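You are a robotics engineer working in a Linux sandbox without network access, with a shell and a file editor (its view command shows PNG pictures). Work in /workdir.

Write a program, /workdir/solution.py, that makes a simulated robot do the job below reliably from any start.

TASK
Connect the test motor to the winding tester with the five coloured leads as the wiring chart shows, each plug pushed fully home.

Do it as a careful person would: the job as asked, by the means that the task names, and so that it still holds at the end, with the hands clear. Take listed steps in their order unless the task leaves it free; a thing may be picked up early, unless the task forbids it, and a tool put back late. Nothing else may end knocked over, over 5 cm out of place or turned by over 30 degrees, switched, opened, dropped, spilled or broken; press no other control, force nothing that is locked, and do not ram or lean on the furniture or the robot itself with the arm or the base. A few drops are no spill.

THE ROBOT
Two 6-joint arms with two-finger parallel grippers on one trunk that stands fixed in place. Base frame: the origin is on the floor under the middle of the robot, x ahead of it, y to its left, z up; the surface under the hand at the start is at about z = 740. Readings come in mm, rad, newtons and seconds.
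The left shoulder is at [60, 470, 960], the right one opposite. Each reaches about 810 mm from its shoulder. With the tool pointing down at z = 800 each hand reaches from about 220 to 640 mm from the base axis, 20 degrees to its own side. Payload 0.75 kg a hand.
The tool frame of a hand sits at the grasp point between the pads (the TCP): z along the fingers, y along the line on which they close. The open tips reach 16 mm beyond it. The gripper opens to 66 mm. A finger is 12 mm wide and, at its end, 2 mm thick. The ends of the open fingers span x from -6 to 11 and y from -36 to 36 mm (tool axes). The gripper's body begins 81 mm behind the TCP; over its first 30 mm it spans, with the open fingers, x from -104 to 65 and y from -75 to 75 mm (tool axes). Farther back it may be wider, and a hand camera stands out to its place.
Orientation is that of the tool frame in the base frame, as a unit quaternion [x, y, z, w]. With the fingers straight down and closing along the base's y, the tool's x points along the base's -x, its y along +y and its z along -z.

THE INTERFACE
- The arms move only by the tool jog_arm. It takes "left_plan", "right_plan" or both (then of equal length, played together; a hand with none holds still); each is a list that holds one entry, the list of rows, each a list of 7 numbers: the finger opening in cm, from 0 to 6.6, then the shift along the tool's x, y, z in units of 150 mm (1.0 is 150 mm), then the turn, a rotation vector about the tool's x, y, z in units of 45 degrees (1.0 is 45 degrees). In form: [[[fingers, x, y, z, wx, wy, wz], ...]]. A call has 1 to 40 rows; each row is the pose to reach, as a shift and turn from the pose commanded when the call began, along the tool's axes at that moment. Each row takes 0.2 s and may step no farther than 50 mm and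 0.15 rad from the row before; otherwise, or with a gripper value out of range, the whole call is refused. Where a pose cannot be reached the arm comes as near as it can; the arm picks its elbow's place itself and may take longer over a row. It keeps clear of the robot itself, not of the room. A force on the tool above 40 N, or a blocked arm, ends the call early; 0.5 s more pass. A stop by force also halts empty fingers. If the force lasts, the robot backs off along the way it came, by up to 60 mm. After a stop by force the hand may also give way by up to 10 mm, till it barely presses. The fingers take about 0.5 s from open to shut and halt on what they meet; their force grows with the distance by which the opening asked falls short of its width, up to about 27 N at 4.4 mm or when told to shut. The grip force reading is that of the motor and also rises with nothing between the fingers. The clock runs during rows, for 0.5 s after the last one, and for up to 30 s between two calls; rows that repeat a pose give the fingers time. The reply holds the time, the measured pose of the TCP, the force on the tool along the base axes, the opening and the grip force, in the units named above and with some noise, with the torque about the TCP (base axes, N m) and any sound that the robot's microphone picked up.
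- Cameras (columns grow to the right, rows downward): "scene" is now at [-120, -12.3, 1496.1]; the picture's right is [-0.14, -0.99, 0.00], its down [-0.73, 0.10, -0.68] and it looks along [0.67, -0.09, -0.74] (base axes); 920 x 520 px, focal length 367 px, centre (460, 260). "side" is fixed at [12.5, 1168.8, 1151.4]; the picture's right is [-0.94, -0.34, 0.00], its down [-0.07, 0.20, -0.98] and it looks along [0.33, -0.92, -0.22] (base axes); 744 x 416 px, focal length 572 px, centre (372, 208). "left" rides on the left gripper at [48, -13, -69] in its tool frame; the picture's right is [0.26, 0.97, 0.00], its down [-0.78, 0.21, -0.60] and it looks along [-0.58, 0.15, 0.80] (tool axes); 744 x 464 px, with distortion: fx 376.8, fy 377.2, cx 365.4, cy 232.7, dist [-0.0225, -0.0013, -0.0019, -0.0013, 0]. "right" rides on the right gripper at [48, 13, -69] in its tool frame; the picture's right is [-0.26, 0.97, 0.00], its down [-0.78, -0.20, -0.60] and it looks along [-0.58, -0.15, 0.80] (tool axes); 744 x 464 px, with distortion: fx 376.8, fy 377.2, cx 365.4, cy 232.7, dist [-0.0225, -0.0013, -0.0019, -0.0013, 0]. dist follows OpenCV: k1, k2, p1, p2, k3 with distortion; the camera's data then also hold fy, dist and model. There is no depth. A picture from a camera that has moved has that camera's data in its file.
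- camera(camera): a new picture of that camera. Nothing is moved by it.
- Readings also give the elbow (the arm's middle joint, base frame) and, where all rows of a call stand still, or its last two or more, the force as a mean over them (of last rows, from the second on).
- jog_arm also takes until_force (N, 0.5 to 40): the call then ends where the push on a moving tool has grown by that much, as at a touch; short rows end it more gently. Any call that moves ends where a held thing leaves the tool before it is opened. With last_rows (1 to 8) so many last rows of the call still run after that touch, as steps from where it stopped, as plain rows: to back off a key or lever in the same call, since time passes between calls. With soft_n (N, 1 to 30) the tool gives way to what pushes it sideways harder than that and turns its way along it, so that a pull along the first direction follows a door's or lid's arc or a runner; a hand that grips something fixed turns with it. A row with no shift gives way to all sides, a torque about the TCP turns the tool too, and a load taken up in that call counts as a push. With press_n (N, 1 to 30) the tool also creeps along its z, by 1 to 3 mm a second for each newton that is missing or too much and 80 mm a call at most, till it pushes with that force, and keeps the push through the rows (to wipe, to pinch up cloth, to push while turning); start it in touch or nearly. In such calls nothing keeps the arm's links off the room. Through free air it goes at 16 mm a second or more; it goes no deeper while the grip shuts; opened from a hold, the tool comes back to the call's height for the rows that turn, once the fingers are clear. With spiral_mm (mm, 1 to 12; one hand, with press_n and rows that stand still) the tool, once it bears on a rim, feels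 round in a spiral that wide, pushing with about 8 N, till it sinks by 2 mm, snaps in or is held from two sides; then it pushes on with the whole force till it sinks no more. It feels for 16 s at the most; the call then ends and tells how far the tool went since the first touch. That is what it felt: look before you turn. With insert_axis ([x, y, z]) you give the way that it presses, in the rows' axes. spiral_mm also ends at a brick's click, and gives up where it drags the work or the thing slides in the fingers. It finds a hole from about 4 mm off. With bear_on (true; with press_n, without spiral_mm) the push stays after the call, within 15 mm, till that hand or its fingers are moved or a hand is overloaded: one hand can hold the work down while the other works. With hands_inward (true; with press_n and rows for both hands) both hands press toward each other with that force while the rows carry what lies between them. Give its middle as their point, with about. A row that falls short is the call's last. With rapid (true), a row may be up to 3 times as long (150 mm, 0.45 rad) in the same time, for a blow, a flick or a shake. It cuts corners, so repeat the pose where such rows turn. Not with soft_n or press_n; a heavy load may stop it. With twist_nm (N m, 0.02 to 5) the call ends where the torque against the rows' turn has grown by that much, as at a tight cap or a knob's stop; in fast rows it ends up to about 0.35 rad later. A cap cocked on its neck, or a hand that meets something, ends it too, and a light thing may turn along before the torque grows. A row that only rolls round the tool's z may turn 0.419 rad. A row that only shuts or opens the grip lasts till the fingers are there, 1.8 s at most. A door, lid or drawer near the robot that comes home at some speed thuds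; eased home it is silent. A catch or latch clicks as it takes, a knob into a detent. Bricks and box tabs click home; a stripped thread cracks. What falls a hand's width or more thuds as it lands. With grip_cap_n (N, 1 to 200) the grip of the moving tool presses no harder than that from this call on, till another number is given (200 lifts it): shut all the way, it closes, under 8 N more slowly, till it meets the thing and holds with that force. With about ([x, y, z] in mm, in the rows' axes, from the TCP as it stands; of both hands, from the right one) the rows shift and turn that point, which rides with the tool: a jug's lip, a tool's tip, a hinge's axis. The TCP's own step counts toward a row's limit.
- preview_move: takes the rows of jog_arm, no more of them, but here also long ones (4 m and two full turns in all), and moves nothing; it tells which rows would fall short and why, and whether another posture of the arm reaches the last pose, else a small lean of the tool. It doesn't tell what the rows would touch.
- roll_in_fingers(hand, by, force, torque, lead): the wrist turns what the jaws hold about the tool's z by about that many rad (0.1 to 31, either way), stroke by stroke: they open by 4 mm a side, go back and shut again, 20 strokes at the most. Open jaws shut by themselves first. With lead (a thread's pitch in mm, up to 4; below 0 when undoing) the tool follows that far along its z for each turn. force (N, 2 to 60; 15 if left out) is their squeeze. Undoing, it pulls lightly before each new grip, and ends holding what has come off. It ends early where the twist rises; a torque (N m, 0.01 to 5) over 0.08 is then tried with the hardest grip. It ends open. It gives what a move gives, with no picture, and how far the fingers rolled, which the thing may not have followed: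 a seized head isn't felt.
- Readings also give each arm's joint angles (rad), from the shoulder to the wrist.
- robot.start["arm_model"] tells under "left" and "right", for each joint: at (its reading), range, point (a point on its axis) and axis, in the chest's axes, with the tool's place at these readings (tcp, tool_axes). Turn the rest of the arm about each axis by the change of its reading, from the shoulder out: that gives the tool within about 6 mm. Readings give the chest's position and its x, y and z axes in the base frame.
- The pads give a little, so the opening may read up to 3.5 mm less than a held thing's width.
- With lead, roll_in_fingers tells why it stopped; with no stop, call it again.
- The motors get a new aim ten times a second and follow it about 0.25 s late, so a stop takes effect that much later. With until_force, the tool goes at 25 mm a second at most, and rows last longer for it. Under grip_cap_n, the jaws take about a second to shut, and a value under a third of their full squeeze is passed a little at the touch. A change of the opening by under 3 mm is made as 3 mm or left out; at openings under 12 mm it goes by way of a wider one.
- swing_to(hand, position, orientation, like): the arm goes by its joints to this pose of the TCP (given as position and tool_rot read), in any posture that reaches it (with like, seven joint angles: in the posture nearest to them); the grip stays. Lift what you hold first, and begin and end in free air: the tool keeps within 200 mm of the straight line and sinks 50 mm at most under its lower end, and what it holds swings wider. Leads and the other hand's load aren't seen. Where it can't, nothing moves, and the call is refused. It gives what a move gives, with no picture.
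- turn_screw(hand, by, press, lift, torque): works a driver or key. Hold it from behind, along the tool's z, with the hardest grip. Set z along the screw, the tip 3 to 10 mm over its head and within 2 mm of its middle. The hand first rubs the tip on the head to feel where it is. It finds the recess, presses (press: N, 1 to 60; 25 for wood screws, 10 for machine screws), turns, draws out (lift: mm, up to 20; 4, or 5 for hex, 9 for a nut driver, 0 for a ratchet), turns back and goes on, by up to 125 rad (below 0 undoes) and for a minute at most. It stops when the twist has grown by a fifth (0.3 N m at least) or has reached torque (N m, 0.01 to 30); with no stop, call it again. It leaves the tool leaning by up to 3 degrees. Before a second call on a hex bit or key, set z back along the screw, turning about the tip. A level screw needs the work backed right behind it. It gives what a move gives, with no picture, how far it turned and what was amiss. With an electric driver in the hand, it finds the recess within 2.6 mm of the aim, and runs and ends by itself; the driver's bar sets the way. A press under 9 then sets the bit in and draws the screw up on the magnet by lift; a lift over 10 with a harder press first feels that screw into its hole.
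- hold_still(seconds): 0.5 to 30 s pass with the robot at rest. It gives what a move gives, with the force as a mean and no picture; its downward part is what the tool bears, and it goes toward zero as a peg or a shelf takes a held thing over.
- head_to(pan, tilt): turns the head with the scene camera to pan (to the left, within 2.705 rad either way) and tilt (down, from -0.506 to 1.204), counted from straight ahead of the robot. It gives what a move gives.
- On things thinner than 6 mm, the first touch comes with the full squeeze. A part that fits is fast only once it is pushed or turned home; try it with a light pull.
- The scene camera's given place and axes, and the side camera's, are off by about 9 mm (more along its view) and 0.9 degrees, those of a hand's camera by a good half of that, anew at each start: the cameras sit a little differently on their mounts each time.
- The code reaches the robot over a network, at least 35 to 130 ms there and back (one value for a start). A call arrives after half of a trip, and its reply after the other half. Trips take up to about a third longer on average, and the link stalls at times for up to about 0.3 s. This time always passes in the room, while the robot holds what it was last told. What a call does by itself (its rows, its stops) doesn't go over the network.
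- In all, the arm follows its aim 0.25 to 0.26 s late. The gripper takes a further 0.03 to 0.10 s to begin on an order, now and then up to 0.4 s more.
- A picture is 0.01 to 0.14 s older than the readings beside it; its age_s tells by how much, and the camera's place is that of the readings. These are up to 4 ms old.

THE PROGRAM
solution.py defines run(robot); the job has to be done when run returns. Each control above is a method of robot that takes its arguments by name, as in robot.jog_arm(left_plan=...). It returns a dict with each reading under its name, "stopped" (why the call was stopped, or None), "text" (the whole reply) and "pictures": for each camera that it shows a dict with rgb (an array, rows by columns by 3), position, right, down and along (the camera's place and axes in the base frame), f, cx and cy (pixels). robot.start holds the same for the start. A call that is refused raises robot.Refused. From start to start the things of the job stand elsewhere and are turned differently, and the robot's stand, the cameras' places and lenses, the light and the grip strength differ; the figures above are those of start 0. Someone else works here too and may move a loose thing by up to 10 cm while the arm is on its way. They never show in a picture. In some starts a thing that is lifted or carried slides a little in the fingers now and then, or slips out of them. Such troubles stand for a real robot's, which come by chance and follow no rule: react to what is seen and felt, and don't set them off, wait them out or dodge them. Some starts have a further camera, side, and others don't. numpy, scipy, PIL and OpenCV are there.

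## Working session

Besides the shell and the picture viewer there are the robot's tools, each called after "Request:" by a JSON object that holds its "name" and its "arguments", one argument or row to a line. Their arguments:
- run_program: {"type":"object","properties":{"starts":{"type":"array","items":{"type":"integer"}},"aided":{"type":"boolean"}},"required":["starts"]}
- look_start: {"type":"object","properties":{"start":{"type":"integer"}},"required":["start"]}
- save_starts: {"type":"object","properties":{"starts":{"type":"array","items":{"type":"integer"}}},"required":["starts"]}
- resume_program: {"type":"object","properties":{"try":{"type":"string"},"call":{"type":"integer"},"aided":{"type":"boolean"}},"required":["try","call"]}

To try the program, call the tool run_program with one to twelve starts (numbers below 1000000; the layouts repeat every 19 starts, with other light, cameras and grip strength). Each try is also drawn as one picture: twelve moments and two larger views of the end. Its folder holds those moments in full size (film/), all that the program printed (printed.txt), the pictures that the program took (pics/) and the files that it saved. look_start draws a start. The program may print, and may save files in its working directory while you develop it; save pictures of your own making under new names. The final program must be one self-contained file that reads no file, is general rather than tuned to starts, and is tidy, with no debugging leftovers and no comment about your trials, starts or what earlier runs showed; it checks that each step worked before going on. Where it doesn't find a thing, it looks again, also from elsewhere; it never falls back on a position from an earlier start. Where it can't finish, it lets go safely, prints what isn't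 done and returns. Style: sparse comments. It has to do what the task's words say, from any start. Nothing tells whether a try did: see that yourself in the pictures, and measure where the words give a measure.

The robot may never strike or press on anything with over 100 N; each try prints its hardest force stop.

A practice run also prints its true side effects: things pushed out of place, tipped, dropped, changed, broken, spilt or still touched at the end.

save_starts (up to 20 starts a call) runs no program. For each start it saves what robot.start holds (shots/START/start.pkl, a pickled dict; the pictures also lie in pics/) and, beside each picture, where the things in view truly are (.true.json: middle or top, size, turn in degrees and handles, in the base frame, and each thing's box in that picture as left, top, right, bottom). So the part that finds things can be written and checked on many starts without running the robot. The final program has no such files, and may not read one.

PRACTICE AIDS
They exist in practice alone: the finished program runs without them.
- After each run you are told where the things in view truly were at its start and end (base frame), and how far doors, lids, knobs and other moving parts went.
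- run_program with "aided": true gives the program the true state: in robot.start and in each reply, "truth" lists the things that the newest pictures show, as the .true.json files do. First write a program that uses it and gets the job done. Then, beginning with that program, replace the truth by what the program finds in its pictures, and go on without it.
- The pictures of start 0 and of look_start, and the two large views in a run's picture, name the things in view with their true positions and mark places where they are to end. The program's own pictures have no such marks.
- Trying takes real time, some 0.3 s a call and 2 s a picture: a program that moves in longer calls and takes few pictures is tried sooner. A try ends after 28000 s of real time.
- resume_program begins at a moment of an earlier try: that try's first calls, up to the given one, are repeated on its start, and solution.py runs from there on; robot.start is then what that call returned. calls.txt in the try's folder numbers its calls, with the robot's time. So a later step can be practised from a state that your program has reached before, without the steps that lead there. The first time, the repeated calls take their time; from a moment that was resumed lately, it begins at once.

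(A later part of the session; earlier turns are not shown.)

```bash
cd /workdir && cat src/d_edges.py src/e_hand.py src/f_plug.py
```

```text
def outline(corners, spacing):
    """Points and tangents along straight edges, given as pairs of ends."""
    points, tangents = [], []
    for a, b in np.asarray(corners, float):
        count = max(1, int(round(np.linalg.norm(b - a) / spacing)))
        points.append(a + np.outer((np.arange(count) + 0.5) / count, b - a))
        tangents.append(np.tile(unit(b - a), (count, 1)))
    return np.vstack(points), np.vstack(tangents)


def find_edges(shot, uv, normal, reach, want):
    """Offset (px) and strength of the best edge along each normal.

    want is the expected step in log colour along the normal; a zero row accepts any step."""
    steps = np.arange(-reach - 1.5, reach + 1.6, 0.5)
    along = normal[:, None, None, ::-1] * [1, -1] * np.array([-1.5, 0, 1.5])[:, None]
    profile = lookup(shot.image, uv[:, None, None] + steps[:, None, None] * normal[:, None, None] + along).mean(2)
    slope = profile[:, 4:] - profile[:, :-4]
    slope /= np.percentile(profile, 50, axis=1, keepdims=True) * 0.5 + np.percentile(profile, 90, axis=1, keepdims=True) * 0.5 + 8
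    signed = np.einsum("nsc,nc->ns", slope, unit(want))
    strength = np.where(want.any(1)[:, None], signed, np.linalg.norm(slope, axis=2))
    left, middle, right = strength[:, :-2], strength[:, 1:-1], strength[:, 2:]
    steps = steps[3:-3]
    merit = np.where((middle >= left) & (middle > right), middle, 0) * np.exp(-0.5 * (steps / reach) ** 2)
    pick = np.arange(len(uv)), merit.argmax(1)
    bend = np.maximum(2 * middle - left - right, 1e-6)[pick]
    offset = steps[pick[1]] + np.clip(0.25 * (right - left)[pick] / bend, -0.25, 0.25)
    return offset, np.where(merit[pick] > 0, middle[pick], 0)


def edge_normals(shot, pose, points, tangents):
    uv = shot.project(apply(pose, points))
    return uv, unit(shot.project(apply(pose, points + 0.1 * tangents)) - uv)[:, ::-1] * [1, -1]


def lattice(*axes):
    """All combinations of the given shifts and turns; each axis is (half width, count) or None."""
    lines = [np.linspace(-a[0], a[0], a[1]) if a else [0.0] for a in axes + (None,) * (6 - len(axes))]
    return np.stack(np.meshgrid(*lines), -1).reshape(-1, 6)


def nudge(shot, model, pose, offsets, across, hidden=None):
    """The pose, of those at these offsets, where the model's outline lies best on the picture."""
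    points, tangents, want, weight = model(inv(pose)[:3, 3])
    pick = np.flatnonzero(want.any(1))
    pick = pick[::1 + len(pick) // 90]
    points, want, weight = points[pick], unit(want[pick]), weight[pick]
    normal = edge_normals(shot, pose, points, tangents[pick])[1] * across
    uv = shot.project(apply(pose, points + offsets[:, None, :3] + np.cross(offsets[:, None, 3:], points)))
    outer, inner = lookup(shot.image, uv + normal), lookup(shot.image, uv - normal)
    step = np.clip((((outer - inner) / (0.5 * (outer + inner) + 8)) * want).sum(2), -0.2, 0.5) * shot.inside(uv)
    if hidden is not None:
        step = np.where(lookup(hidden, uv) > 0, 0.1, step)
    return pose @ twist(offsets[(step @ weight).argmax()])


class Fit:
    """A model's pose in a camera, drawn to the edges in a picture from a guess with known spread.

    model(eye) gives the points, tangents, expected colour steps and weights of the edges seen from eye."""

    def __init__(self, shot, model, guess, spread, reaches, hidden=None, start=None):
        spread = np.asarray(spread, float)
        trust = np.linalg.inv(spread if spread.ndim == 2 else np.diag(spread ** 2))
        self.pose = guess if start is None else start
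        self.spread, self.share, self.count = np.linalg.inv(trust), 0.0, 0
        for reach in reaches:
            points, tangents, want, weight = model(inv(self.pose)[:3, 3])
            uv, normal = edge_normals(shot, self.pose, points, tangents)
            keep = shot.inside(uv, reach + 3)
            if hidden is not None:
                keep &= lookup(hidden, uv) == 0
            if keep.sum() < 8:
                return
            points, want, weight, uv, normal = points[keep], want[keep], weight[keep], uv[keep], normal[keep]
            offset, strength = find_edges(shot, uv, normal, reach, want)
            target = uv + offset[:, None] * normal
            weight = weight * np.clip((strength - 0.03) / 0.2, 0, 1)
            for width in np.geomspace(0.6 * reach, max(0.6, 0.2 * reach), 4):
                seen = apply(self.pose, points)
                miss = ((target - shot.project(seen)) * normal).sum(1)
                pull = normal * shot.focal / seen[:, 2:]
                pull = np.c_[pull, -(pull * seen[:, :2]).sum(1) / seen[:, 2]] @ self.pose[:3, :3]
                J = np.c_[pull, np.cross(points, pull)]
                w = weight / (1 + (miss / width) ** 2) ** 2 / (1.5 * width) ** 2
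                self.spread = np.linalg.inv(J.T @ (w[:, None] * J) + trust)
                self.pose = self.pose @ twist(self.spread @ (J.T @ (w * miss) - trust @ untwist(inv(guess) @ self.pose)))
            self.points, self.target, self.miss = points, target, miss
            self.good = (np.abs(miss) < 1.2) & (strength > 0.08)
            self.share, self.count = float(self.good.mean()), int(self.good.sum())
# One finger in tool axes, y counted from half the opening: the edges of its end, and hulls of its blade and shoulder.
FINGER_EDGES = [[(5, 1.8, 16), (10, 12.3, -8)], [(-4.8, 0, 16), (5, 0, 16)], [(-13, 2.1, -8), (-4.8, 0, 16)]]
FINGER_HULLS = [
    [(5, 0, 16), (5, 1.8, 16), (-4.8, 0, 16), (-4.8, 1.8, 16), (15.2, 5.8, -37), (15.8, 24.5, -37), (-30, 7, -56), (-30, 30, -56)],
    [(x, y, z) for x, z in ((15, -37), (21, -41), (26, -47), (27.5, -55), (24, -66), (0, -66)) for y in (6.5, 26)],
]


class Eye:
    """A hand's camera, placed on the hand by where it sees the fingertips."""

    def __init__(self, arm):
        self.arm = arm
        self.mount, self.share = None, 0.0

    def look(self):
        return self.adopt(self.arm.robot.camera(camera=self.arm.side)["pictures"][self.arm.side])

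    def adopt(self, picture):
        shot = Shot(picture)
        if self.share < 0.97 and self.arm.gap > 24:
            self.calibrate(shot)
        shot.pose = self.arm.pose @ self.mount
        shot.fingers = self.fingers(shot)
        return shot

    def finger_points(self, points):
        points = np.asarray(points, float) + [0, self.arm.gap / 2, 0]
        return points, points * [1, -1, 1]

    def calibrate(self, shot):
        near, far = self.finger_points(FINGER_EDGES)
        points, tangents = outline(np.vstack([near, far[:, ::-1]]), 1.5)

        def model(eye):
            return points, tangents, np.ones((len(points), 3)), np.ones(len(points))

        given = inv(shot.pose) @ self.arm.pose
        start = nudge(shot, model, given, lattice((22, 21), (16, 15), (22, 21)), 9)
        start = nudge(shot, model, start, lattice((5, 15), (3, 9), (6, 17)), 3)
        fit = Fit(shot, model, given, [8, 8, 8, 0.008, 0.008, 0.008], (6, 4, 3), start=start)
        if fit.share >= self.share:
            self.mount, self.share = inv(fit.pose), fit.share

    def fingers(self, shot):
        mask = np.zeros((shot.height, shot.width), np.uint8)
        for hull in FINGER_HULLS:
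            for points in self.finger_points(hull):
                seen = apply(inv(self.mount), points)
                uv = seen[:, :2] / np.maximum(seen[:, 2:], 3) * shot.focal + shot.centre
                cv2.fillConvexPoly(mask, cv2.convexHull(np.round(uv).astype(np.int32)), 255)
        return cv2.dilate(mask, np.ones((7, 7), np.uint8))
# A plug's frame lies in the front face of its six-sided body, x along the pin.
PIN, BODY, RELIEF, RADIUS = 18.0, 36.0, 11.0, 8.0
TABLE, LYING = 740.0, 746.9
# Each colour against the bench's green: log red/green and log blue/green.
TINTS = {"red": (1.3, 0.1), "yellow": (0.45, -1.1), "blue": (-0.2, 0.8), "green": (-0.6, -0.4), "black": None}
STEPS = {"red": (-0.8, 0.45, 0.35), "yellow": (-0.5, -0.2, 0.8), "blue": (0.45, 0.45, -0.75),
         "green": (0.7, -0.6, 0.4), "black": (0.2, 0.9, 0.35)}


def colour_maps(shot):
    """How much each pixel looks like each lead's colour, or like anything else but the bench, from 0 to 1."""
    if not hasattr(shot, "maps"):
        logs = np.log(shot.image + 5)
        tint = logs[..., ::2] - logs[..., 1:2]
        bench = (tint[..., 0] < -0.07) & (tint[..., 0] > -0.45) & (np.abs(tint[..., 1] + 0.12) < 0.2) & (shot.fingers == 0)
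        bench &= logs[..., 1] > np.log(60)
        tint -= np.median(tint[bench], axis=0) if bench.sum() > 2000 else np.array([-0.2, -0.12], np.float32)
        small = cv2.resize(logs[..., 1], None, fx=0.125, fy=0.125, interpolation=cv2.INTER_AREA)
        level = np.median(logs[..., 1][bench]) if bench.sum() > 2000 else np.log(125)
        around = np.minimum(cv2.morphologyEx(small, cv2.MORPH_CLOSE, np.ones((11, 11))), level + 0.2)
        shade = cv2.resize(around, (shot.width, shot.height)) - logs[..., 1]
        shot.maps = {"other": np.clip((np.linalg.norm(cv2.blur(tint, (3, 3)), axis=2) - 0.14) / 0.06, 0, 1)}
        for name, way in TINTS.items():
            if way is None:
                grey = np.clip(1.6 - np.linalg.norm(tint - [0.2, 0.14], axis=2) / 0.15, 0, 1)
                value = np.clip((shade - 0.35) / 0.3, 0, 1) * grey
            else:
                along, across = np.moveaxis(tint @ (np.array([way, (way[1], -way[0])]).T / np.dot(way, way)), 2, 0)
                value = np.clip((along - 1.2 * np.abs(across) - 0.2) / 0.25, 0, 1)
            shot.maps[name] = (value * (shot.fingers == 0)).astype(np.float32)
    return shot.maps


def patch(us, vs):
    return np.array([(u, v, 0.0) for u in us for v in vs])


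SHAPE = [(patch(np.linspace(-33, -3, 7), (-5.5, -2, 2, 5.5)), 0.8), (patch((-39, -42, -45), (0,)), 0.1),
         (patch((-49, -53), (0,)), 0.1), (patch(np.linspace(-33, -3, 7), (-11, 11)), -0.6),
         (patch((3, 6), (-6, -3, 3, 6)), -0.3), (patch((-41, -46), (-8, 8)), -0.3)]


def spot_plug(shot, colour, centre, reach, hidden):
    """The best match to a plug lying on the bench within reach of a place: score and pose."""
    seen = colour_maps(shot)[colour] * (hidden == 0)
    grid = np.mgrid[-reach:reach:1.5, -reach:reach:1.5].transpose(1, 2, 0) + centre[:2]
    uv = shot.see(np.dstack([grid, np.full(grid.shape[:2], centre[2] + 2)]))
    ground = lookup(seen, uv) * shot.inside(uv, 0)
    thick = cv2.blur(ground, (7, 7))
    places = np.argwhere((thick > 0.6) & (thick >= cv2.dilate(thick, np.ones((3, 3))) - 0.15))
    if len(places) == 0:
        return 0.0, None
    places = places[np.argsort(-cv2.blur(ground, (13, 13))[tuple(places.T)], kind="stable")]
    places = places[::1 + len(places) // 1500]
    points = np.vstack([p for p, _ in SHAPE]) + [BODY / 2, 0, 0]
    weights = np.concatenate([np.full(len(p), w / len(p)) for p, w in SHAPE])
    best = 0.0, None
    for yaw in np.radians(np.arange(-180, 180, 6)):
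        score = lookup(ground, (places[:, None] + apply(turn([0, 0, yaw]), points)[:, :2] / 1.5)[..., ::-1]) @ weights
        if score.max() > best[0]:
            best = float(score.max()), yawed([*grid[tuple(places[score.argmax()])], centre[2]], yaw) @ frame([BODY / 2, 0, 0])
    return best


def plug_edges(colour):
    """The edge model of a plug of that colour."""
    angles = np.radians(np.arange(0, 360, 60))
    corners = RADIUS * np.c_[np.zeros(6), np.cos(angles), np.sin(angles)]
    faces = unit(corners + np.roll(corners, -1, 0))
    x = np.array([1.0, 0, 0])

    def model(eye):
        facing = faces @ eye > RADIUS * 0.87
        side = unit(np.cross(x, eye))
        parts = []

        def add(a, b, outward, want, weight, clear=0.0):
            points, tangents = outline([(a, b)], 1.3)
            tangents *= np.sign(np.cross(tangents, points - eye) @ outward)[:, None]
            keep = np.abs(points @ side) >= clear
            parts.append(np.c_[points, tangents, np.tile([*want, weight], (len(points), 1))][keep])

        for k in range(6):
            a, b = corners[k], corners[(k + 1) % 6]
            if facing[k] != facing[k - 1]:
                add(a - 1.5 * x, a - (BODY - 1.5) * x, a, STEPS[colour], 1.0)
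            elif facing[k] and abs(a @ side) < 6:
                add(a - 1.5 * x, a - (BODY - 1.5) * x, side, (0, 0, 0), 0.7)
            for end, way, clear in ((0.0, 1, 2.8), (-BODY, -1, 5.5)):
                if facing[k] != (way * (eye[0] - end) > 0):
                    add(0.9 * a + 0.1 * b + end * x, 0.1 * a + 0.9 * b + end * x, way * x, STEPS[colour], 2.0, clear)
        for s in (side, -side):
            add(1.8 * s + 2 * x, 1.8 * s + (PIN - 4) * x, s, (0, 0, 0), 0.1)
            add(4.1 * s - (BODY + 3) * x, 3.1 * s - (BODY + RELIEF - 1) * x, s, STEPS[colour], 0.4)
        add(PIN * x - 0.7 * side, PIN * x + 0.7 * side, x, (0, 0, 0), 1.5)
        rows = np.vstack(parts)
        return rows[:, :3], rows[:, 3:6], rows[:, 6:9], rows[:, 9]

    return model


def fit_lying(shot, colour, pose):
    """Refine the pose of a plug that was spotted on the bench."""
    model, guess = plug_edges(colour), inv(shot.pose) @ pose
    start = nudge(shot, model, guess, lattice((6, 11), (5, 13), (8, 5), None, None, (0.12, 7)), 2, shot.fingers)
    return Fit(shot, model, guess, [5, 5, 10, 0.08, 0.08, 0.1], (4, 3, 2.5), shot.fingers, start)


def tinted(shot, colour, pose):
    """How far the body of a plug at this pose in the camera shows its colour."""
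    uv = shot.project(apply(pose, SHAPE[0][0] * [1, 0.8, 1]))
    seen = shot.inside(uv) & (lookup(shot.fingers, uv) == 0)
    return float(lookup(colour_maps(shot)[colour], uv)[seen].sum() / max(seen.sum(), 8))


def fit_held(shot, colour, guess, slack):
    """Fit a plug in the fingers near a pose in the camera; slack 1 allows for creep, 3 for a slip."""
    model, start = plug_edges(colour), guess
    if slack > 1:
        start = nudge(shot, model, start, lattice((4 * slack, 17), (1.5, 3), (1.5 * slack, 3), (0.52, 3), (0.08 * slack, 5), (0.05, 3)), 3, shot.fingers)
    start = nudge(shot, model, start, lattice((2, 9), (1, 5), None, None, None, (0.03, 3)), 2, shot.fingers)
    fits = [Fit(shot, model, guess @ turn([roll, 0, 0]), [2 * slack, 1.5, slack, 0.15, 0.03 * slack, 0.04], (3, 2.5, 2.5), shot.fingers, start @ turn([roll, 0, 0]))
            for roll in (0, -0.35, 0.35)]
    return max(fits, key=lambda fit: fit.share + 0.05 * (fit is fits[0]))
```

```bash
cd /workdir && cat src/g_panel.py src/h_plan.py
```

```text
# A panel's frame lies in its middle socket, x into the box and z up. Sockets are named from left to right.
SOCKET_HEIGHT, PITCH = 781.0, 40.0
TESTER = {"name": "tester", "sockets": ("L1", "L2", "L3", "T", "E"), "disc": 10.55, "seat": 1.5, "face": (118.9, -40.3, 33.85),
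          "steps": np.array([(0.2, 1, 1), (0, 0.15, 1), (1, 0.7, 0.2), (1, 1, 1), (1, 0.35, 0.8)]), "bench": (-1, -0.3, -0.7),
          "solids": [((0, -120, -60), (170, 120, 35)), ((95, -120, 0), (170, 120, 84))]}
MOTOR = {"name": "motor", "sockets": ("V", "U", "PE", "W", "PTC"), "disc": 10.7, "seat": -0.4, "face": (108.4, -40.0, 33.6),
         "steps": -np.ones((5, 3)), "bench": (0.6, 1, 0.7),
         "solids": [((0, -110, -60), (50, 110, 35)), ((45, -125, -60), (180, 115, 100))]}
SOCKET_Y = PITCH * np.arange(2.0, -3, -1)


def ring(radius, count):
    angles = (np.arange(count) + 0.5) * 2 * np.pi / count
    return radius * np.c_[np.zeros(count), np.cos(angles), np.sin(angles)]


def spot_panel(shot, kind, guess, reach, step):
    """The best match to the row of five socket discs within reach (x, y, yaw) of a guess: score and pose."""
    grid = np.mgrid[-reach[0] - 90 * reach[2]:reach[0] + 90 * reach[2]:step, -reach[1] - 90:reach[1] + 90:step]
    places = np.dstack([*grid, np.zeros(grid.shape[1:])])[:, :, None]
    logs = np.log(shot.image + 8)
    view = inv(shot.pose) @ guess
    uv = shot.project(apply(view, places + ring(14.5, 8)))
    change = lookup(logs, uv) - lookup(logs, shot.project(apply(view, places + ring(7, 8))))
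    seen = shot.inside(uv).all(2)
    discs = []
    for want in unit(kind["steps"]):
        along = change @ want
        along -= 0.7 * np.linalg.norm(change - along[..., None] * want, axis=-1)
        discs.append((np.clip(along, -0.3, 0.6).mean(2) / 0.6 * seen).astype(np.float32))
    cells = np.mgrid[:places.shape[0], :places.shape[1]].transpose(1, 2, 0).astype(np.float32)
    best, eye = (0.0, None), inv(view)[:3, 3]
    for yaw in np.arange(-reach[2], reach[2], step / 85):
        for scale in (0.92, 0.96, 1.0, 1.04, 1.08):
            way = np.array([-np.sin(yaw), np.cos(yaw)]) * scale / step
            score = sum(lookup(disc, (cells + y * way)[..., ::-1]) for disc, y in zip(discs, SOCKET_Y)) / 5
            if score.max() > best[0]:
                place = places.reshape(-1, 3)[score.argmax()]
                best = float(score.max()), guess @ yawed(place + (eye - place) * (1 - 1 / scale) * (eye[2] < 400), yaw)
    return best


def panel_edges(kind):
    """The edge model of a panel: the rims of its discs and the outline of its face."""
    rows = []
    for y, want in zip(SOCKET_Y, kind["steps"]):
        rim = ring(kind["disc"], 40)
        rows.append(np.c_[rim + [0, y, 0], unit(np.cross([1, 0, 0], rim)), np.tile([*want, 1.0], (len(rim), 1))])
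    half, low, top = kind["face"]
    for ends, want, weight in (([(0, 8 - half, low), (0, half - 8, low)], kind["bench"], 0.4),
                               ([(0, half - 8, top), (0, 8 - half, top)], (0, 0, 0), 0.1)):
        points, tangents = outline([ends], 4)
        rows.append(np.c_[points, tangents, np.tile([*want, weight], (len(points), 1))])
    rows = np.vstack(rows)
    return lambda eye: (rows[:, :3], rows[:, 3:6], rows[:, 6:9], rows[:, 9])


def veil(shot, solids):
    """Mask of the fingers and of these boxes, each a pose with its lowest and highest corner."""
    mask = shot.fingers.copy()
    for pose, low, high in solids:
        seen = apply(inv(shot.pose) @ pose, np.stack(np.meshgrid(*zip(low, high)), -1).reshape(-1, 3))
        if seen[:, 2].min() > 10:
            cv2.fillConvexPoly(mask, cv2.convexHull(np.round(shot.project(seen)).astype(np.int32)), 255)
    return mask


class Panel:
    """A box with five sockets, and the plugs that are in it."""

    def __init__(self, kind):
        self.kind, self.name, self.edges = kind, kind["name"], panel_edges(kind)
        self.pose, self.known, self.plugged = None, False, {}

    def socket(self, name):
        return frame([0, SOCKET_Y[self.kind["sockets"].index(name)], 0])

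    def plugs(self, pose=None, names=None):
        pose = self.pose if pose is None else pose
        return [(pose @ self.socket(name), low, high) for name in (self.plugged.values() if names is None else names)
                for low, high in (((-BODY, -8, -8), (0, 8, 8)), ((-70, -4, -8), (-BODY, 4, 4)))]

    def solids(self):
        return [(self.pose, low, high) for low, high in self.kind["solids"]] + self.plugs()

    def track(self, shot, pose, slack, hidden=()):
        """Fit the panel near a pose that may be off by slack (mm)."""
        mask, guess = veil(shot, self.plugs(pose) + list(hidden)), inv(shot.pose) @ pose
        start = guess
        for size in (slack, 1.5):
            offsets = lattice((size, 13), (size, 9), (size * (size > 4), 3), (min(0.008 * size, 0.04), 3), None, (min(0.008 * size, 0.04), 5))
            start = nudge(shot, self.edges, start, offsets, 2.5, mask)
        return Fit(shot, self.edges, guess, np.repeat([slack, 0.006 * slack], 3), (4, 3, 3), mask, start)
LEAN = np.radians(32)
SEED = np.array([0.6, 0.3, 1.3, -0.5, 1.0, -1.8])


def up(height):
    return frame([0, 0, height])


def level(pose):
    return yawed(pose[:3, 3], heading(pose))


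def middle(plug):
    return apply(plug, [-BODY / 2, 0, 0])


def hull(opening):
    """Points on the outside of a hand, in tool axes: fingers, rail, camera and the block behind."""
    points = []
    for back in np.linspace(0, 97, 15):
        for x in np.linspace(-4.8 - 0.35 * back, min(5 + 0.33 * back, 28), 2 + int(back / 12)):
            points += [(x, side * (opening / 2 + 1.8 + 0.43 * back), 16 - back) for side in (1, -1)]
    for xs, half, zs in (((-40, 28), 75, (-81, -111)), ((30, 65), 35, (-69, -111)), ((-104, -40), 24, (-84, -135))):
        points += [(x, y, z) for x in np.linspace(*xs, 6) for y in np.linspace(-half, half, 1 + half // 6) for z in zs]
    return np.array(points)


def clearance(points, solids):
    gaps = [np.inf]
    for pose, low, high in solids:
        local = apply(inv(pose), points)
        gaps.append(np.linalg.norm(np.maximum(np.maximum(low - local, local - high), 0), axis=1).min())
    return min(gaps)


def posture(kin, pose):
    """Joints that reach a pose well inside their ranges with the wrist bent the usual way, or None."""
    for spin in (0, 2.0, 4.0):
        q, miss = kin.solve(pose, SEED + [0, 0, 0, 0, 0, spin], 40)
        room = np.minimum(q - kin.limits[:, 0], kin.limits[:, 1] - q)
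        if miss < 0.5 and room.min() > 0.06 and q[4] > 0.2 and abs(q[3]) < 2.2:
            return q
    return None


class Grasp:
    """A way to take a lying plug: the tool's pose in the plug's frame, and the opening."""

    def __init__(self, opening=30.0, offset=0.0, lean=LEAN, roll=0.0, yaw=0.0, lift=0.0):
        axes = attitude(yaw, lean, roll)
        lowest = min(axes[2] @ [x, y, 16] for x in (-4.8, 5) for y in (opening / 2 + 1, -opening / 2 - 1))
        depth = (LYING - TABLE - lift + lowest) / axes[2, 2]
        self.pose = frame([-15.3, offset, 0] - axes[:, 2] * depth, axes)
        self.opening = opening
        self.points = apply(self.pose, hull(opening))
        self.way = unit(axes @ (axes[2] * [1, 0, 1]))

    def at(self, plug, height=0.0):
        """The tool's pose that far above a plug, which stays between the fingers."""
        return plug @ frame(height * self.way) @ self.pose


FIRM = Grasp()


class Ground:
    """What lies around a plug, in the plug's frame, from one picture."""

    def __init__(self, shot, colour, plug):
        maps = colour_maps(shot)
        self.layers = {name: layer for name, layer in maps.items() if name != colour}
        for name, shadow in (("other", 7), ("black", 13)):
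            if name != colour:
                own = cv2.dilate(maps[colour], cv2.getStructuringElement(cv2.MORPH_ELLIPSE, (shadow, shadow))) > 0.3
                self.layers[name] = (maps[name] * ~own).astype(np.float32)
        self.busy = cv2.blur(np.maximum.reduce([*self.layers.values(), (shot.fingers > 0).astype(np.float32)]), (3, 3))
        self.shot, self.plug = shot, plug

    def sample(self, points, layer=None):
        uv = self.shot.see(apply(self.plug, np.asarray(points) - [0, 0, 3]))
        return np.where(self.shot.inside(uv), lookup(self.busy if layer is None else self.layers[layer], uv), layer is None)

    def room(self):
        """Free width from the plug's axis to its left and right, where the fingers go."""
        widths = np.arange(9.5, 22)
        taken = [self.sample([patch(np.arange(-25, -7, 2), [side * w]) for w in widths]) for side in (1, -1)]
        return [np.append(widths[(t > 0.6).sum(1) >= 2], 22.0)[0] for t in taken]

    def straddle(self):
        """Opening and sideways offset that keep the fingers off the neighbours."""
        left, right = np.clip(np.array(self.room()) - 4.5, 10.5, 15)
        return left + right, (left - right) / 2

    def neighbour(self):
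        """The colour that crowds the plug most."""
        points = patch(np.arange(-30, -2, 2), np.arange(-14, 15, 2))
        return max(TINTS, key=lambda name: self.sample(points, name).sum() if name in self.layers else -1)

    def places(self, sign):
        """Poses nearby where the plug might be laid, the most promising first."""
        moves = lattice((80, 17), (80, 17))[:, :3]
        needs = np.vstack([patch(np.arange(-44, 16, 4), (-7, 0, 7)), patch(np.arange(-28, -3, 4), (-19, -15, -11, 11, 15, 19))])
        options = []
        for yaw in sign * np.radians(np.arange(10, 111, 10)):
            swing = wrap(yaw - heading(self.plug))
            pivot = frame([-BODY / 2, 0, 0]) @ turn([0, 0, swing]) @ frame([BODY / 2, 0, 0])
            clutter = self.sample(moves[:, None] + apply(pivot, needs)).sum(1)
            cost = 12 * clutter + np.linalg.norm(moves, axis=1) + np.maximum(moves[:, 0], 0) + 30 * abs(swing)
            options += [(cost[k], self.plug @ frame(moves[k]) @ pivot) for k in np.argsort(cost)[:120]]
        return [pose for _, pose in sorted(options, key=lambda option: option[0]) if pose[0, 3] > 280]
```

```bash
cd /workdir && cat src/i_work.py
```

```text
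class Trouble(Exception):
    pass


class Hand:
    """One arm with its camera: it takes the plugs on its side to its panel."""

    def __init__(self, robot, side, panel, panels):
        self.arm = Arm(robot, side)
        self.eye = Eye(self.arm)
        self.sign, self.panel, self.panels = self.arm.sign, panel, panels
        self.lying, self.mistaken = {}, []
        self.held = self.taken_from = None

    def solids(self):
        return [solid for panel in self.panels if panel.pose is not None for solid in panel.solids()]

    def go(self, *poses, **options):
        if not self.arm.move(*poses, **options):
            raise Trouble("the arm was stopped")

    def travel(self, *choices):
        """Go to the first of these poses that is within reach."""
        q = next((q for q in (posture(self.arm.kin, pose) for pose in choices) if q is not None), None)
        if q is None:
            raise Trouble("a place is out of reach")
        if not self.arm.follow([q]):
            raise Trouble("the arm was stopped")

    def lookout(self, x, y, yaw=90, z=1070):
        return frame([x, self.sign * y, z], attitude(self.sign * np.radians(yaw), LEAN))

    def begin(self):
        pose = self.lookout(370, 400)
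        q, like = posture(self.arm.kin, pose), np.zeros(7)
        like[JOINTS] = q
        self.arm.read(self.arm.robot.swing_to(hand=self.arm.side, position=pose[:3, 3].tolist(), like=like.tolist(),
                                              orientation=Rotation.from_matrix(pose[:3, :3]).as_quat().tolist()))
        self.arm.aim = q if self.arm.reply["stopped"] is None else self.arm.q

    def park(self):
        self.arm.opening = 66.0
        self.travel(self.lookout(370, 400))

    def rise(self):
        self.go(up(max(0, 880 - self.arm.pose[2, 3])) @ self.arm.pose, pace=25)

    def survey(self, wanted):
        """Look over the bench from one place after another, till these plugs have been seen."""
        scores = {}
        self.arm.opening = 66.0
        for count, (x, y, yaw) in enumerate([(370, 400, 90), (370, 270, 90), (430, 330, 60), (330, 130, 60), (400, 40, 30), (300, 330, 110)]):
            self.travel(*(self.lookout(x, y, yaw - less) for less in (0, 20, 40)))
            shot = self.eye.look()
            for colour in wanted:
                mask = veil(shot, self.solids() + [(pose, (-50, -12, -8), (5, 12, 8)) for name, pose in self.mistaken if name == colour])
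                score, pose = spot_plug(shot, colour, np.array([380, self.sign * (y + 30), LYING]), 230, mask)
                note(self, "survey", colour=colour, score=score, plug=pose)  #dev
                if score > scores.get(colour, 0.5):
                    scores[colour], self.lying[colour] = score, pose
            if count and all(scores.get(colour, 0) > 0.7 for colour in wanted):
                break

    def sight(self, colour, plug, reach):
        """Find a lying plug near where it was; gives the picture, or None."""
        shot = self.eye.look()
        score, pose = spot_plug(shot, colour, middle(plug), reach, veil(shot, self.solids()))
        fits = [fit_lying(shot, colour, start) for start in [pose] * (score > 0.35) + [plug] * (reach < 50)]
        fit = max((f for f in fits if tinted(shot, colour, f.pose) > 0.45), key=lambda f: f.count, default=None)
        note(self, "sight", colour=colour, score=score, plug=plug, fit=fit)  #dev
        if fit is None or fit.share < 0.3:
            del self.lying[colour]
            return None
        self.lying[colour] = level(shot.pose @ fit.pose)
        return shot

    def inspect(self, colour):
        """Hover over a plug and see how it lies."""
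        for _ in range(5):
            if colour not in self.lying:
                self.survey([colour])
            if colour not in self.lying:
                break
            plug = self.lying[colour]
            yaw = np.clip(self.sign * heading(plug) if abs(wrap(heading(plug) - self.sign)) < 1.6 else 1.2, 0.3, 1.9)
            self.arm.opening = 66.0
            self.travel(*(yawed([*middle(plug)[:2], LYING + 125], self.sign * (yaw + change)) @ frame([-28, 0, 0], attitude(0, LEAN))
                          for change in (0, -0.25, 0.25, -0.5, 0.5, -0.8, -1.2, -1.6)))
            shot = self.sight(colour, plug, 130)
            if shot is None:
                self.mistaken = self.mistaken[-2:] + [(colour, plug)]
            elif np.linalg.norm(middle(self.lying[colour]) - middle(plug)) < 25:
                return self.lying[colour], Ground(shot, colour, self.lying[colour])
        self.mistaken = []
        raise Trouble(f"the {colour} plug cannot be found")

    def can_take(self, plug, grasp, margin):
        points = apply(plug, grasp.points)
        return (clearance(points, self.solids()) > margin
                and all(posture(self.arm.kin, grasp.at(plug, z)) is not None for z in (0, 110)))

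    def plan_shift(self, plug, ground):
        """An upright grasp and a place nearby from which the plug can then be taken firmly."""
        opening, offset = ground.straddle()
        lift = 4.0 if min(ground.room()) < 13 else 0.5
        grasps = [Grasp(min(opening, 24), offset * (roll == 0), np.radians(lean), np.radians(roll), yaw, lift * (roll == 0))
                  for yaw in (0, np.pi) for roll in (0, 14, -14, 27, -27) for lean in (8, 0, -12)]
        places = ground.places(self.sign)[:400]
        for margin in (12, 5, 1):
            grasps_here = [grasp for grasp in grasps if self.can_take(plug, grasp, margin)]
            for place in places if grasps_here else []:
                if self.can_take(place, FIRM, 12):
                    for grasp in grasps_here:
                        if self.can_take(place, grasp, margin):
                            return grasp, place
        raise Trouble("there is no room to take a plug")

    def take(self, colour, grasp):
        arm = self.arm
        arm.opening = 50.0
        self.travel(grasp.at(self.lying[colour], 110))
        for height, opening in ((36, 50.0), (18, 36.0)):
            arm.opening = opening
            self.go(grasp.at(self.lying[colour], height))
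            if self.sight(colour, self.lying[colour], 30) is None:
                raise Trouble(f"the {colour} plug is not where it was")
        plug = self.lying[colour]
        arm.grip(grasp.opening)
        for height in (2.0, -0.3, -0.8):
            self.go(grasp.at(plug, height), pace=10, free=height > 0)
            miss = apply(inv(plug), arm.pose[:3, 3]) - grasp.pose[:3, 3]
            note(self, "down", miss=miss)  #dev
            if miss[2] < 0.8 or arm.force[2] > 7:
                break
        if miss[2] > 5 or abs(miss[1]) > 5:
            raise Trouble(f"something kept the fingers from the {colour} plug")
        arm.grip(0.0)
        self.taken_from = plug, grasp
        self.held = inv(arm.pose) @ plug
        self.held[1, 3] -= apply(self.held, [-16, 0, 0])[1]
        self.go(grasp.at(plug, 25), pace=12)
        if not self.feel(colour, self.eye.look(), 3) or arm.gap > 16.5:
            raise Trouble(f"the {colour} plug sits badly in the fingers")

    def feel(self, colour, shot, slack):
        """Check that the plug is still in the fingers, and see how it sits there."""
        if self.arm.gap < 9:
            note(self, "lost", colour=colour)  #dev
            self.lying.pop(colour, None)
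            raise Trouble(f"the {colour} plug is not in the fingers")
        guess = inv(self.eye.mount) @ self.held
        fit = fit_held(shot, colour, guess, slack)
        if fit.share < 0.6 and slack < 3:
            fit = max(fit, fit_held(shot, colour, guess, 3), key=lambda f: f.share)
        note(self, "feel", colour=colour, fit=fit, guess=guess)  #dev
        if fit.share > 0.3:
            self.held = self.eye.mount @ fit.pose
        return fit.share > 0.3

    def lay(self, colour, place, grasp):
        self.go(grasp.at(place, 25))
        self.go(grasp.at(place, 1), pace=12, free=False)
        self.arm.grip(grasp.opening)
        self.held, self.lying[colour] = None, place
        self.go(grasp.at(place, 30), grasp.at(place, 110), pace=25)

    def put_back(self, colour):
        """Lay whatever the fingers hold where it came from, and lift the hand."""
        if self.arm.opening == 0 and self.arm.gap > 1.5:
            plug, grasp = self.taken_from
            if np.linalg.norm(self.arm.pose[:3, 3] - grasp.at(plug, 25)[:3, 3]) > 40:
                self.rise()
                self.travel(grasp.at(plug, 120), grasp.at(plug, 100))
            self.lay(colour, plug, grasp)
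        self.held = None
        self.arm.grip(max(self.arm.opening, 24))
        self.rise()

    def fetch(self, colour, patient):
        """Take a plug firmly; one that lies awkwardly is first laid in a better place."""
        for shifts in range(4):
            plug, ground = self.inspect(colour)
            grasp, crowded = Grasp(*ground.straddle()), min(ground.room()) < 13
            note(self, "ground", room=ground.room(), gap_to=clearance(apply(plug, grasp.points), self.solids()))  #dev
            if patient and crowded and ground.neighbour() not in self.panel.plugged:
                raise Trouble(f"the {ground.neighbour()} lead is in the way of the {colour} plug")
            if (shifts > 1 or not crowded) and self.can_take(plug, grasp, 6):
                self.take(colour, grasp)
                return self.go(grasp.at(self.taken_from[0] @ frame([-25, 0, 0]), 135))
            grasp, place = self.plan_shift(plug, ground)
            note(self, "shift", plug=plug, place=place, grasp=grasp.pose)  #dev
            self.take(colour, grasp)
            self.lay(colour, place, grasp)
        raise Trouble(f"the {colour} plug could not be laid clear")

    def aimed(self, socket, roll, tip, rise=0.0):
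        """The tool pose that holds the plug on a socket's axis with its tip that deep."""
        held = FIRM.pose @ (inv(FIRM.pose) if self.held is None else self.held)
        x = held[:3, 0]
        y = unit(np.cross([0, 0, 1], x))
        return socket @ turn([roll, 0, 0]) @ frame([tip - PIN, 0, rise]) @ inv(frame(held[:3, 3], np.c_[x, y, np.cross(x, y)])) @ FIRM.pose

    def choose_roll(self, name):
        """The roll about a socket's axis that suits the arm best."""
        socket, options = self.panel.pose @ self.panel.socket(name), []
        for roll in self.sign * np.radians(np.arange(-45, 31, 5)):
            pose = self.aimed(socket, roll, PIN)
            q = posture(self.arm.kin, pose)
            if q is not None and posture(self.arm.kin, self.aimed(socket, roll, -35, 120)) is not None:
                near = clearance(apply(pose, hull(24)), self.panel.plugs(names=set(self.panel.plugged.values()) - {name}))
                options.append(((roll / 0.5) ** 2 + 7 * max(0, 0.5 - q[4]) + 14 * max(0, q[1] - 1.05) + max(0, 3 - near), roll))
        if not options:
            raise Trouble(f"socket {name} is out of reach")
        return min(options)[1]

    def needs_free(self, name):
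        """The sockets whose plugs would be in the fingers' way at this one."""
        points = apply(self.aimed(self.panel.pose @ self.panel.socket(name), self.choose_roll(name), PIN), hull(24))
        return {other for other in self.panel.kind["sockets"] if other != name and clearance(points, self.panel.plugs(names=[other])) < 3}

    def view_panel(self, name=None):
        """Look down on the panel from above a socket, and find it anew; gives the picture and the roll."""
        panel = self.panel
        name = name or panel.kind["sockets"][2]
        roll = self.choose_roll(name)
        above = self.aimed(panel.pose @ panel.socket(name), roll, -35, 120)
        self.travel(*(above @ turn([0, tilt, 0]) for tilt in (0.26, 0.18, 0.1, 0)))
        shot = self.eye.look()
        fit = panel.track(shot, panel.pose, 7, self.in_hand()) if panel.known else None
        if fit is None or fit.share < 0.55:
            score, pose = spot_panel(shot, panel.kind, panel.pose, (45, 45, 0.12), 1.0)
            fit = panel.track(shot, pose, 7, self.in_hand()) if score > 0.4 else None
        note(self, "view", fit=fit, roll=roll, panel=panel.pose)  #dev
        panel.known = fit is not None and fit.share > (0.45 if panel.known else 0.6)
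        if not panel.known:
            raise Trouble(f"the {panel.name} is not where it was")
        panel.pose = shot.pose @ fit.pose
        return shot, roll

    def seating(self, shot, colour, name):
        """How far a plug stands out of its socket (mm), or None where it is not there."""
        model, guess = plug_edges(colour), inv(shot.pose) @ self.panel.pose @ self.panel.socket(name)
        start = nudge(shot, model, guess @ frame([-7, 0, 0]), lattice((10, 41), (1, 3), None, (0.26, 2)), 1.5, shot.fingers)
        fit = Fit(shot, model, start, [2, 1, 0.7, 0.3, 0.02, 0.02], (3, 2.5), shot.fingers)
        out = self.panel.kind["seat"] - (inv(guess) @ fit.pose)[0, 3]
        note(self, "check", colour=colour, fit=fit, out=out, tint=tinted(shot, colour, fit.pose))  #dev
        return out if fit.share > 0.3 and tinted(shot, colour, fit.pose) > 0.4 else None

    def in_hand(self):
        if self.held is None:
            return []
        plug = self.arm.pose @ self.held
        return [(plug, (-BODY, -8, -8), (0.5, 8, 8)), (plug, (0, -2.6, -2.6), (PIN + 0.5, 2.6, 2.6))]
```

```bash
cd /workdir && cat src/j_insert.py src/z_run.py; cat build.py dev/log.py
```

```text
SEATED = 1.7
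MAX_LAG = 77.0
ROCKING = [(0, 0), (0, 1), (0, -1), (0, 1), (0, -1), (0, 0)]


class Insertion:
    """Brings the plug in a hand into a socket, by the hand's camera."""

    def __init__(self, hand, colour, name):
        self.hand, self.arm, self.colour, self.name = hand, hand.arm, colour, name
        self.offset = hand.panel.socket(name)
        self.bias, self.tip = np.zeros(3), np.array([-35.0, 0, 120])
        self.snapped = False

    def look(self, slack=3):
        hand = self.hand
        shot = hand.eye.look()
        if not hand.feel(self.colour, shot, 1) and self.tip[0] < -3:
            raise Trouble(f"the {self.colour} plug sits badly in the fingers")
        fit = hand.panel.track(shot, self.panel, slack, hand.in_hand())
        if fit.share > 0.35:
            self.panel = shot.pose @ fit.pose
        self.tip = apply(inv(self.panel @ self.offset) @ self.arm.pose @ hand.held, [PIN, 0, 0])
        note(hand, "aim", fit=fit, tip=self.tip, panel=self.panel, name=self.name)  #dev
        return fit.share > 0.35

    def goal(self, tip, rise=0.0):
        return self.hand.aimed(self.panel @ self.offset @ frame(self.bias), self.roll, tip, rise)

    def check_grip(self):
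        plug = FIRM.pose @ self.hand.held
        if not -6 < plug[0, 3] < 7 or abs(plug[2, 0]) > 0.2 or apply(plug, [-16, 0, 0])[2] < -3.5:
            raise Trouble(f"the {self.colour} plug has slid in the fingers")

    def approach(self):
        shot, self.roll = self.hand.view_panel(self.name)
        self.panel = self.hand.panel.pose
        self.hand.feel(self.colour, shot, 3)
        for tip, rise in ((-20, 45), (-11, 0)):
            self.check_grip()
            self.hand.go(self.goal(tip, rise))
            if not self.look(6):
                raise Trouble(f"socket {self.name} cannot be seen")

    def align(self):
        """Creep up to the socket till the tip is on its axis."""
        for k in range(12):
            self.check_grip()
            self.hand.go(self.goal(-10 if self.tip[0] > -3 else -6.5 if self.tip[0] < -8 else min(self.tip[0] + 3.2, -1.5)), pace=10)
            self.look()
            if self.tip[0] > -4.5 and self.off_axis() < 1 + 0.08 * k:
                return

    def off_axis(self):
        return np.linalg.norm((self.tip - self.bias)[1:])

    def wound(self, tip, force, rock):
        """The joint aim for that depth and tilt, wound up to push along the axis with that force."""
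        arm, axis = self.arm, self.panel[:3, 0]
        pin = self.panel @ self.offset @ turn([self.roll, 0, 0]) @ frame([8, 0, 0])
        q = arm.kin.solve(pin @ turn(np.radians([*rock, 0])) @ inv(pin) @ self.goal(tip), arm.q)[0]
        pose, J = arm.kin.jacobian(q)
        way = np.linalg.lstsq(J, np.r_[axis, 0, 0, 0], rcond=None)[0] * (1 if force >= 0 else -1)
        rest = q + arm.sag + (arm.band[1] - arm.sag) * np.tanh(8 * way / np.abs(way).max())
        strain = J.T @ np.r_[axis, np.cross(pose[:3, :3] @ self.hand.held[:3, 3], axis)] / STIFFNESS
        while force > 0 and np.linalg.norm(arm.kin.pose(rest + force * strain)[:3, 3] - arm.pose[:3, 3]) > MAX_LAG:
            force -= 0.2
        return rest + force * strain

    def press(self, tip, force, rock=0.0):
        """Push, rocking the plug by that many degrees so that it does not bind."""
        arm = self.arm
        corners = [arm.aim] + [self.wound(tip, force, (a * rock, b * rock)) for a, b in (ROCKING if rock else [(0, 0)])]
        done = arm.send([q for a, b in zip(corners, corners[1:]) for q in arm.steps(a, b, 14) + [b]])
        self.snapped |= "snap" in (arm.reply.get("heard") or "")
        note(self.hand, "press", force=float(force), lag=np.linalg.norm(arm.kin.pose(arm.aim)[:3, 3] - arm.pose[:3, 3]))  #dev
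        self.look()
        return done

    def enter(self):
        """Push gently; True once the pin is in the hole."""
        force, depth = 0.0, self.tip[0]
        while depth < 3 and force < 7 and self.press(depth + 1.8, force, float(force > 2)):
            if self.tip[0] < 1 and self.off_axis() > 2.8:
                return False
            force += 1.5 * (self.tip[0] < depth + 0.6)
            depth = max(depth, self.tip[0])
        return depth >= 3

    def drive(self):
        """Push harder and harder; True once the plug is home."""
        force, seated = 3.0, 0
        for k in range(14):
            depth = self.tip[0]
            done = self.press(depth + (4 if depth < 9 else 2), force, 0 if self.snapped else min(1.5 + 0.2 * k, 3))
            out = PIN + self.hand.panel.kind["seat"] - self.tip[0]
            seated = seated + 1 if out < SEATED + self.snapped else 0
            if seated > 1 or seated and self.snapped and (out < 0.7 or not done):
                return True
            force = min(force + (2 if self.tip[0] < depth + 3 or force < 7 else 0), 22)
        return False

    def relax(self, unloaded):
        self.panel = unloaded
        self.hand.go(self.goal(self.tip[0]), pace=15, free=False)

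    def withdraw(self):
        for force in (0, -3, -6, -9, -12):
            if self.tip[0] > 1:
                self.press(self.tip[0] - 4, force - 0.1, 1.5)
        self.hand.go(self.goal(-10), pace=8)

    def release(self):
        hand = self.hand
        self.arm.grip(24.0)
        clear = [self.goal(self.tip[0] - 3, 25), self.goal(self.tip[0] - 23, 60)]
        hand.held, hand.panel.plugged[self.colour] = None, self.name
        hand.lying.pop(self.colour, None)
        hand.go(*clear, pace=15)

    def seat(self):
        """Push the plug home and let go of it, or else draw it back; True if it is left in the socket."""
        unloaded = self.panel
        try:
            stays = self.enter() and self.drive() or self.snapped
            self.relax(unloaded)
            if not stays:
                self.withdraw()
                return False
        except Trouble:
            if self.tip[0] < 3:
                raise
            self.relax(unloaded)
        self.release()
        return True

    def insert(self):
        self.approach()
        for lift in (0, 0, 1.2, -1.2, 2.2, -2.2):
            self.bias = apply(turn([self.roll, 0, 0]), [0, 0, lift])
            self.align()
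            if self.seat():
                return
            self.look(6)
        raise Trouble(f"the {self.colour} plug did not go into {self.name}")

    def push_again(self, out):
        """Take hold of a plug that stands that far out of its socket, and push it home."""
        hand = self.hand
        self.roll, self.panel, self.tip[0] = hand.choose_roll(self.name), hand.panel.pose, PIN - out
        self.arm.opening = 32.0
        for rise in (60, 25, 8, 0):
            hand.go(self.goal(self.tip[0], rise), pace=20)
            shot = hand.eye.look()
            fit = hand.panel.track(shot, self.panel, 6)
            if fit.share > 0.35:
                self.panel = shot.pose @ fit.pose
        self.arm.grip(0.0)
        hand.held = inv(self.arm.pose) @ self.panel @ self.offset @ turn([self.roll, 0, 0]) @ frame([-out, 0, 0])
        unloaded = self.panel
        try:
            hand.feel(self.colour, hand.eye.look(), 3)
            self.drive()
        finally:
            self.relax(unloaded)
            self.release()
CHART = {"red": ("L1", "U"), "yellow": ("L2", "V"), "blue": ("L3", "W"), "black": ("T", "PTC"), "green": ("E", "PE")}
ATTEMPTS = 6


class Job:
    """One end of one lead."""

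    def __init__(self, hand, colour, name):
        self.hand, self.colour, self.name = hand, colour, name
        self.done, self.failures, self.needs_free = False, 0, hand.needs_free(name)

    def check(self, shot=None):
        """See whether the plug is home; gives how far it stands out, or None."""
        hand, out = self.hand, None
        hand.arm.opening = 66.0
        for name in (self.name, None):
            out = hand.seating(shot or hand.view_panel(name)[0], self.colour, self.name)
            self.done, shot = out is not None and out < 2.3, None
            if self.done:
                break
        if out is None:
            del hand.panel.plugged[self.colour]
        return out

    def attempt(self):
        hand, insertion = self.hand, Insertion(self.hand, self.colour, self.name)
        if self.colour not in hand.panel.plugged:
            hand.fetch(self.colour, patient=self.failures == 0)
            insertion.insert()
        elif (out := self.check()) is not None and not self.done:
            insertion.push_again(out)
        if self.colour in hand.panel.plugged and not self.done:
            self.check()
        if not self.done:
            raise Trouble(f"the {self.colour} plug is not home")


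def find_panel(robot, hand):
    """Spot a hand's panel with the head's camera, and make sure of it from close by."""
    panel = hand.panel
    for pan in (None, 0.0, 0.3, -0.3):
        if pan is not None:
            robot.head_to(pan=pan, tilt=0.8)
        scene = Shot(robot.camera(camera="scene")["pictures"]["scene"])
        score, pose = spot_panel(scene, panel.kind, frame([540, hand.sign * 140, SOCKET_HEIGHT]), (110, 220, 0.42), 3)
        note(hand, "scene", score=score, plug=pose)  #dev
        if score > 0.15:
            panel.pose = pose
            try:
                hand.view_panel()
            except Trouble as trouble:
                print(trouble)
            hand.park()
        if panel.known:
            return
    raise Trouble(f"the {panel.name} cannot be found")


def next_job(jobs):
    left = [job for job in jobs if not job.done and job.failures < ATTEMPTS]
    return min(left, key=lambda job: job.failures + 2.5 * any(job.name in other.needs_free for other in left), default=None)


def work(robot, hands, jobs):
    while job := next_job(jobs):
        hand = job.hand
        note(hand, "job", colour=job.colour, name=job.name, needs=job.needs_free)  #dev
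        if not hand.panel.known:
            find_panel(robot, hand)
        try:
            job.attempt()
        except (Trouble, robot.Refused) as trouble:
            print(f"{job.name}: {trouble}")
            note(hand, "trouble", why=str(trouble))  #dev
            job.failures += 1
            hand.put_back(job.colour)
        hand.park()
        if next_job(jobs) is None:
            for hand in hands:
                shot, _ = hand.view_panel()
                for job in jobs:
                    if job.hand is hand and job.done:
                        job.check(shot)
                        job.failures += not job.done
                hand.park()


def run(robot):
    robot = Tap(robot)  #dev
    panels = [Panel(TESTER), Panel(MOTOR)]
    hands = [Hand(robot, side, panel, panels) for side, panel in zip(("left", "right"), panels)]
    robot.hands = hands  #dev
    for hand in hands:
        hand.begin()
        hand.eye.look()
    for hand in hands:
        find_panel(robot, hand)
    for hand in hands:
        hand.survey(list(CHART))
        hand.park()
    order = sorted(CHART, key=lambda c: -sum(h.lying[c][0, 3] if c in h.lying else 0 for h in hands))
    jobs = [Job(hand, colour, name) for colour in order for hand, name in zip(hands, CHART[colour])]
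    jobs = pick(jobs)  #dev
    work(robot, hands, jobs)
    print("not done:", [job.name for job in jobs if not job.done])
import sys,glob
parts=[open(f).read() for f in sorted(glob.glob('/workdir/src/[a-z]_*.py'))]
dev=len(sys.argv)>1
text='\n\n'.join(parts)
if dev: text+='\n\n'+open('/workdir/dev/log.py').read()+''.join(open(f).read() for f in sys.argv[2:])
else: text=''.join(l for l in text.splitlines(True) if not l.rstrip().endswith('#dev'))
open('/workdir/solution.py','w').write(text)
compile(text,'solution.py','exec')
import pickle, time
def say(*a):
    with open('notes.txt','a') as f: print(*a,file=f)
np.set_printoptions(precision=1, suppress=True, linewidth=200)
class Tap:
    def __init__(s,robot): s.r=robot; s.start=robot.start; s.Refused=robot.Refused; s.log=[]; s.n=0; s.truth=None; s.heard=None; s.hands=[]
    def __getattr__(s,name):
        f=getattr(s.r,name)
        def g(**k):
            o=f(**k); s.n+=1
            if 'truth' in o and name=='camera': s.truth=o['truth']
            if o.get('heard') or o.get('stopped'): say(s.n,'   !!',o.get('heard'),o.get('stopped'))
            s.log.append((name,s.n,k,{a:b for a,b in o.items() if a not in('pictures','text')},{c:{a:b for a,b in p.items() if a!='rgb'} for c,p in o.get('pictures',{}).items()}))
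            return o
        return g
    def note(s,tag,**k): s.log.append(('note',s.n,tag,k))
    def save(s): pickle.dump(({a:b for a,b in s.start.items() if a!='pictures'},s.log),open('log.pkl','wb'))
def state(h):
    A=h.arm
    return dict(side=A.side,q=A.q,aim=A.aim,pose=A.pose,gap=A.gap,opening=A.opening,sag=A.sag.copy(),band=A.band.copy(),mount=h.eye.mount,held=h.held,lying=dict(h.lying),ppose=h.panel.pose,home=dict(h.panel.plugged))
def note(h,tag,**k):
    R=h.arm.robot; out=[]
    for a,b in list(k.items()):
        if isinstance(b,Fit): k[a]=dict(pose=b.pose,share=b.share,count=b.count); out.append('%.2f/%d'%(b.share,b.count))
        elif isinstance(b,np.ndarray) and b.shape==(4,4):
            if a not in('guess','panel') or tag=='view': out.append('%s %s %.0f'%(a,b[:3,3].round(),np.degrees(heading(b))))
        elif isinstance(b,float): out.append('%s %.2f'%(a,b))
        else: out.append(str(np.round(b,1)) if isinstance(b,(list,np.ndarray)) else str(b))
    if tag=='feel' and k['fit']:
        H=FIRM.pose@h.eye.mount@k['fit']['pose']; d=untwist(H); out.append('%s %s gap %.1f'%(d[:3],np.degrees(d[3:]).round(),h.arm.gap))
    if tag in('down','press'): out.append('F %s'%h.arm.force.round())
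    say(R.n,h.arm.side[0],tag,*out)
    R.note(tag,**{**state(h),**k},all=[state(x) for x in R.hands])
def pick(jobs): return jobs
TAPS=[]
_init=Tap.__init__
def _i(s,r): _init(s,r); TAPS.append(s)
Tap.__init__=_i
_run=run
def run(robot):
    try: _run(robot)
    finally: TAPS[-1].save()
```

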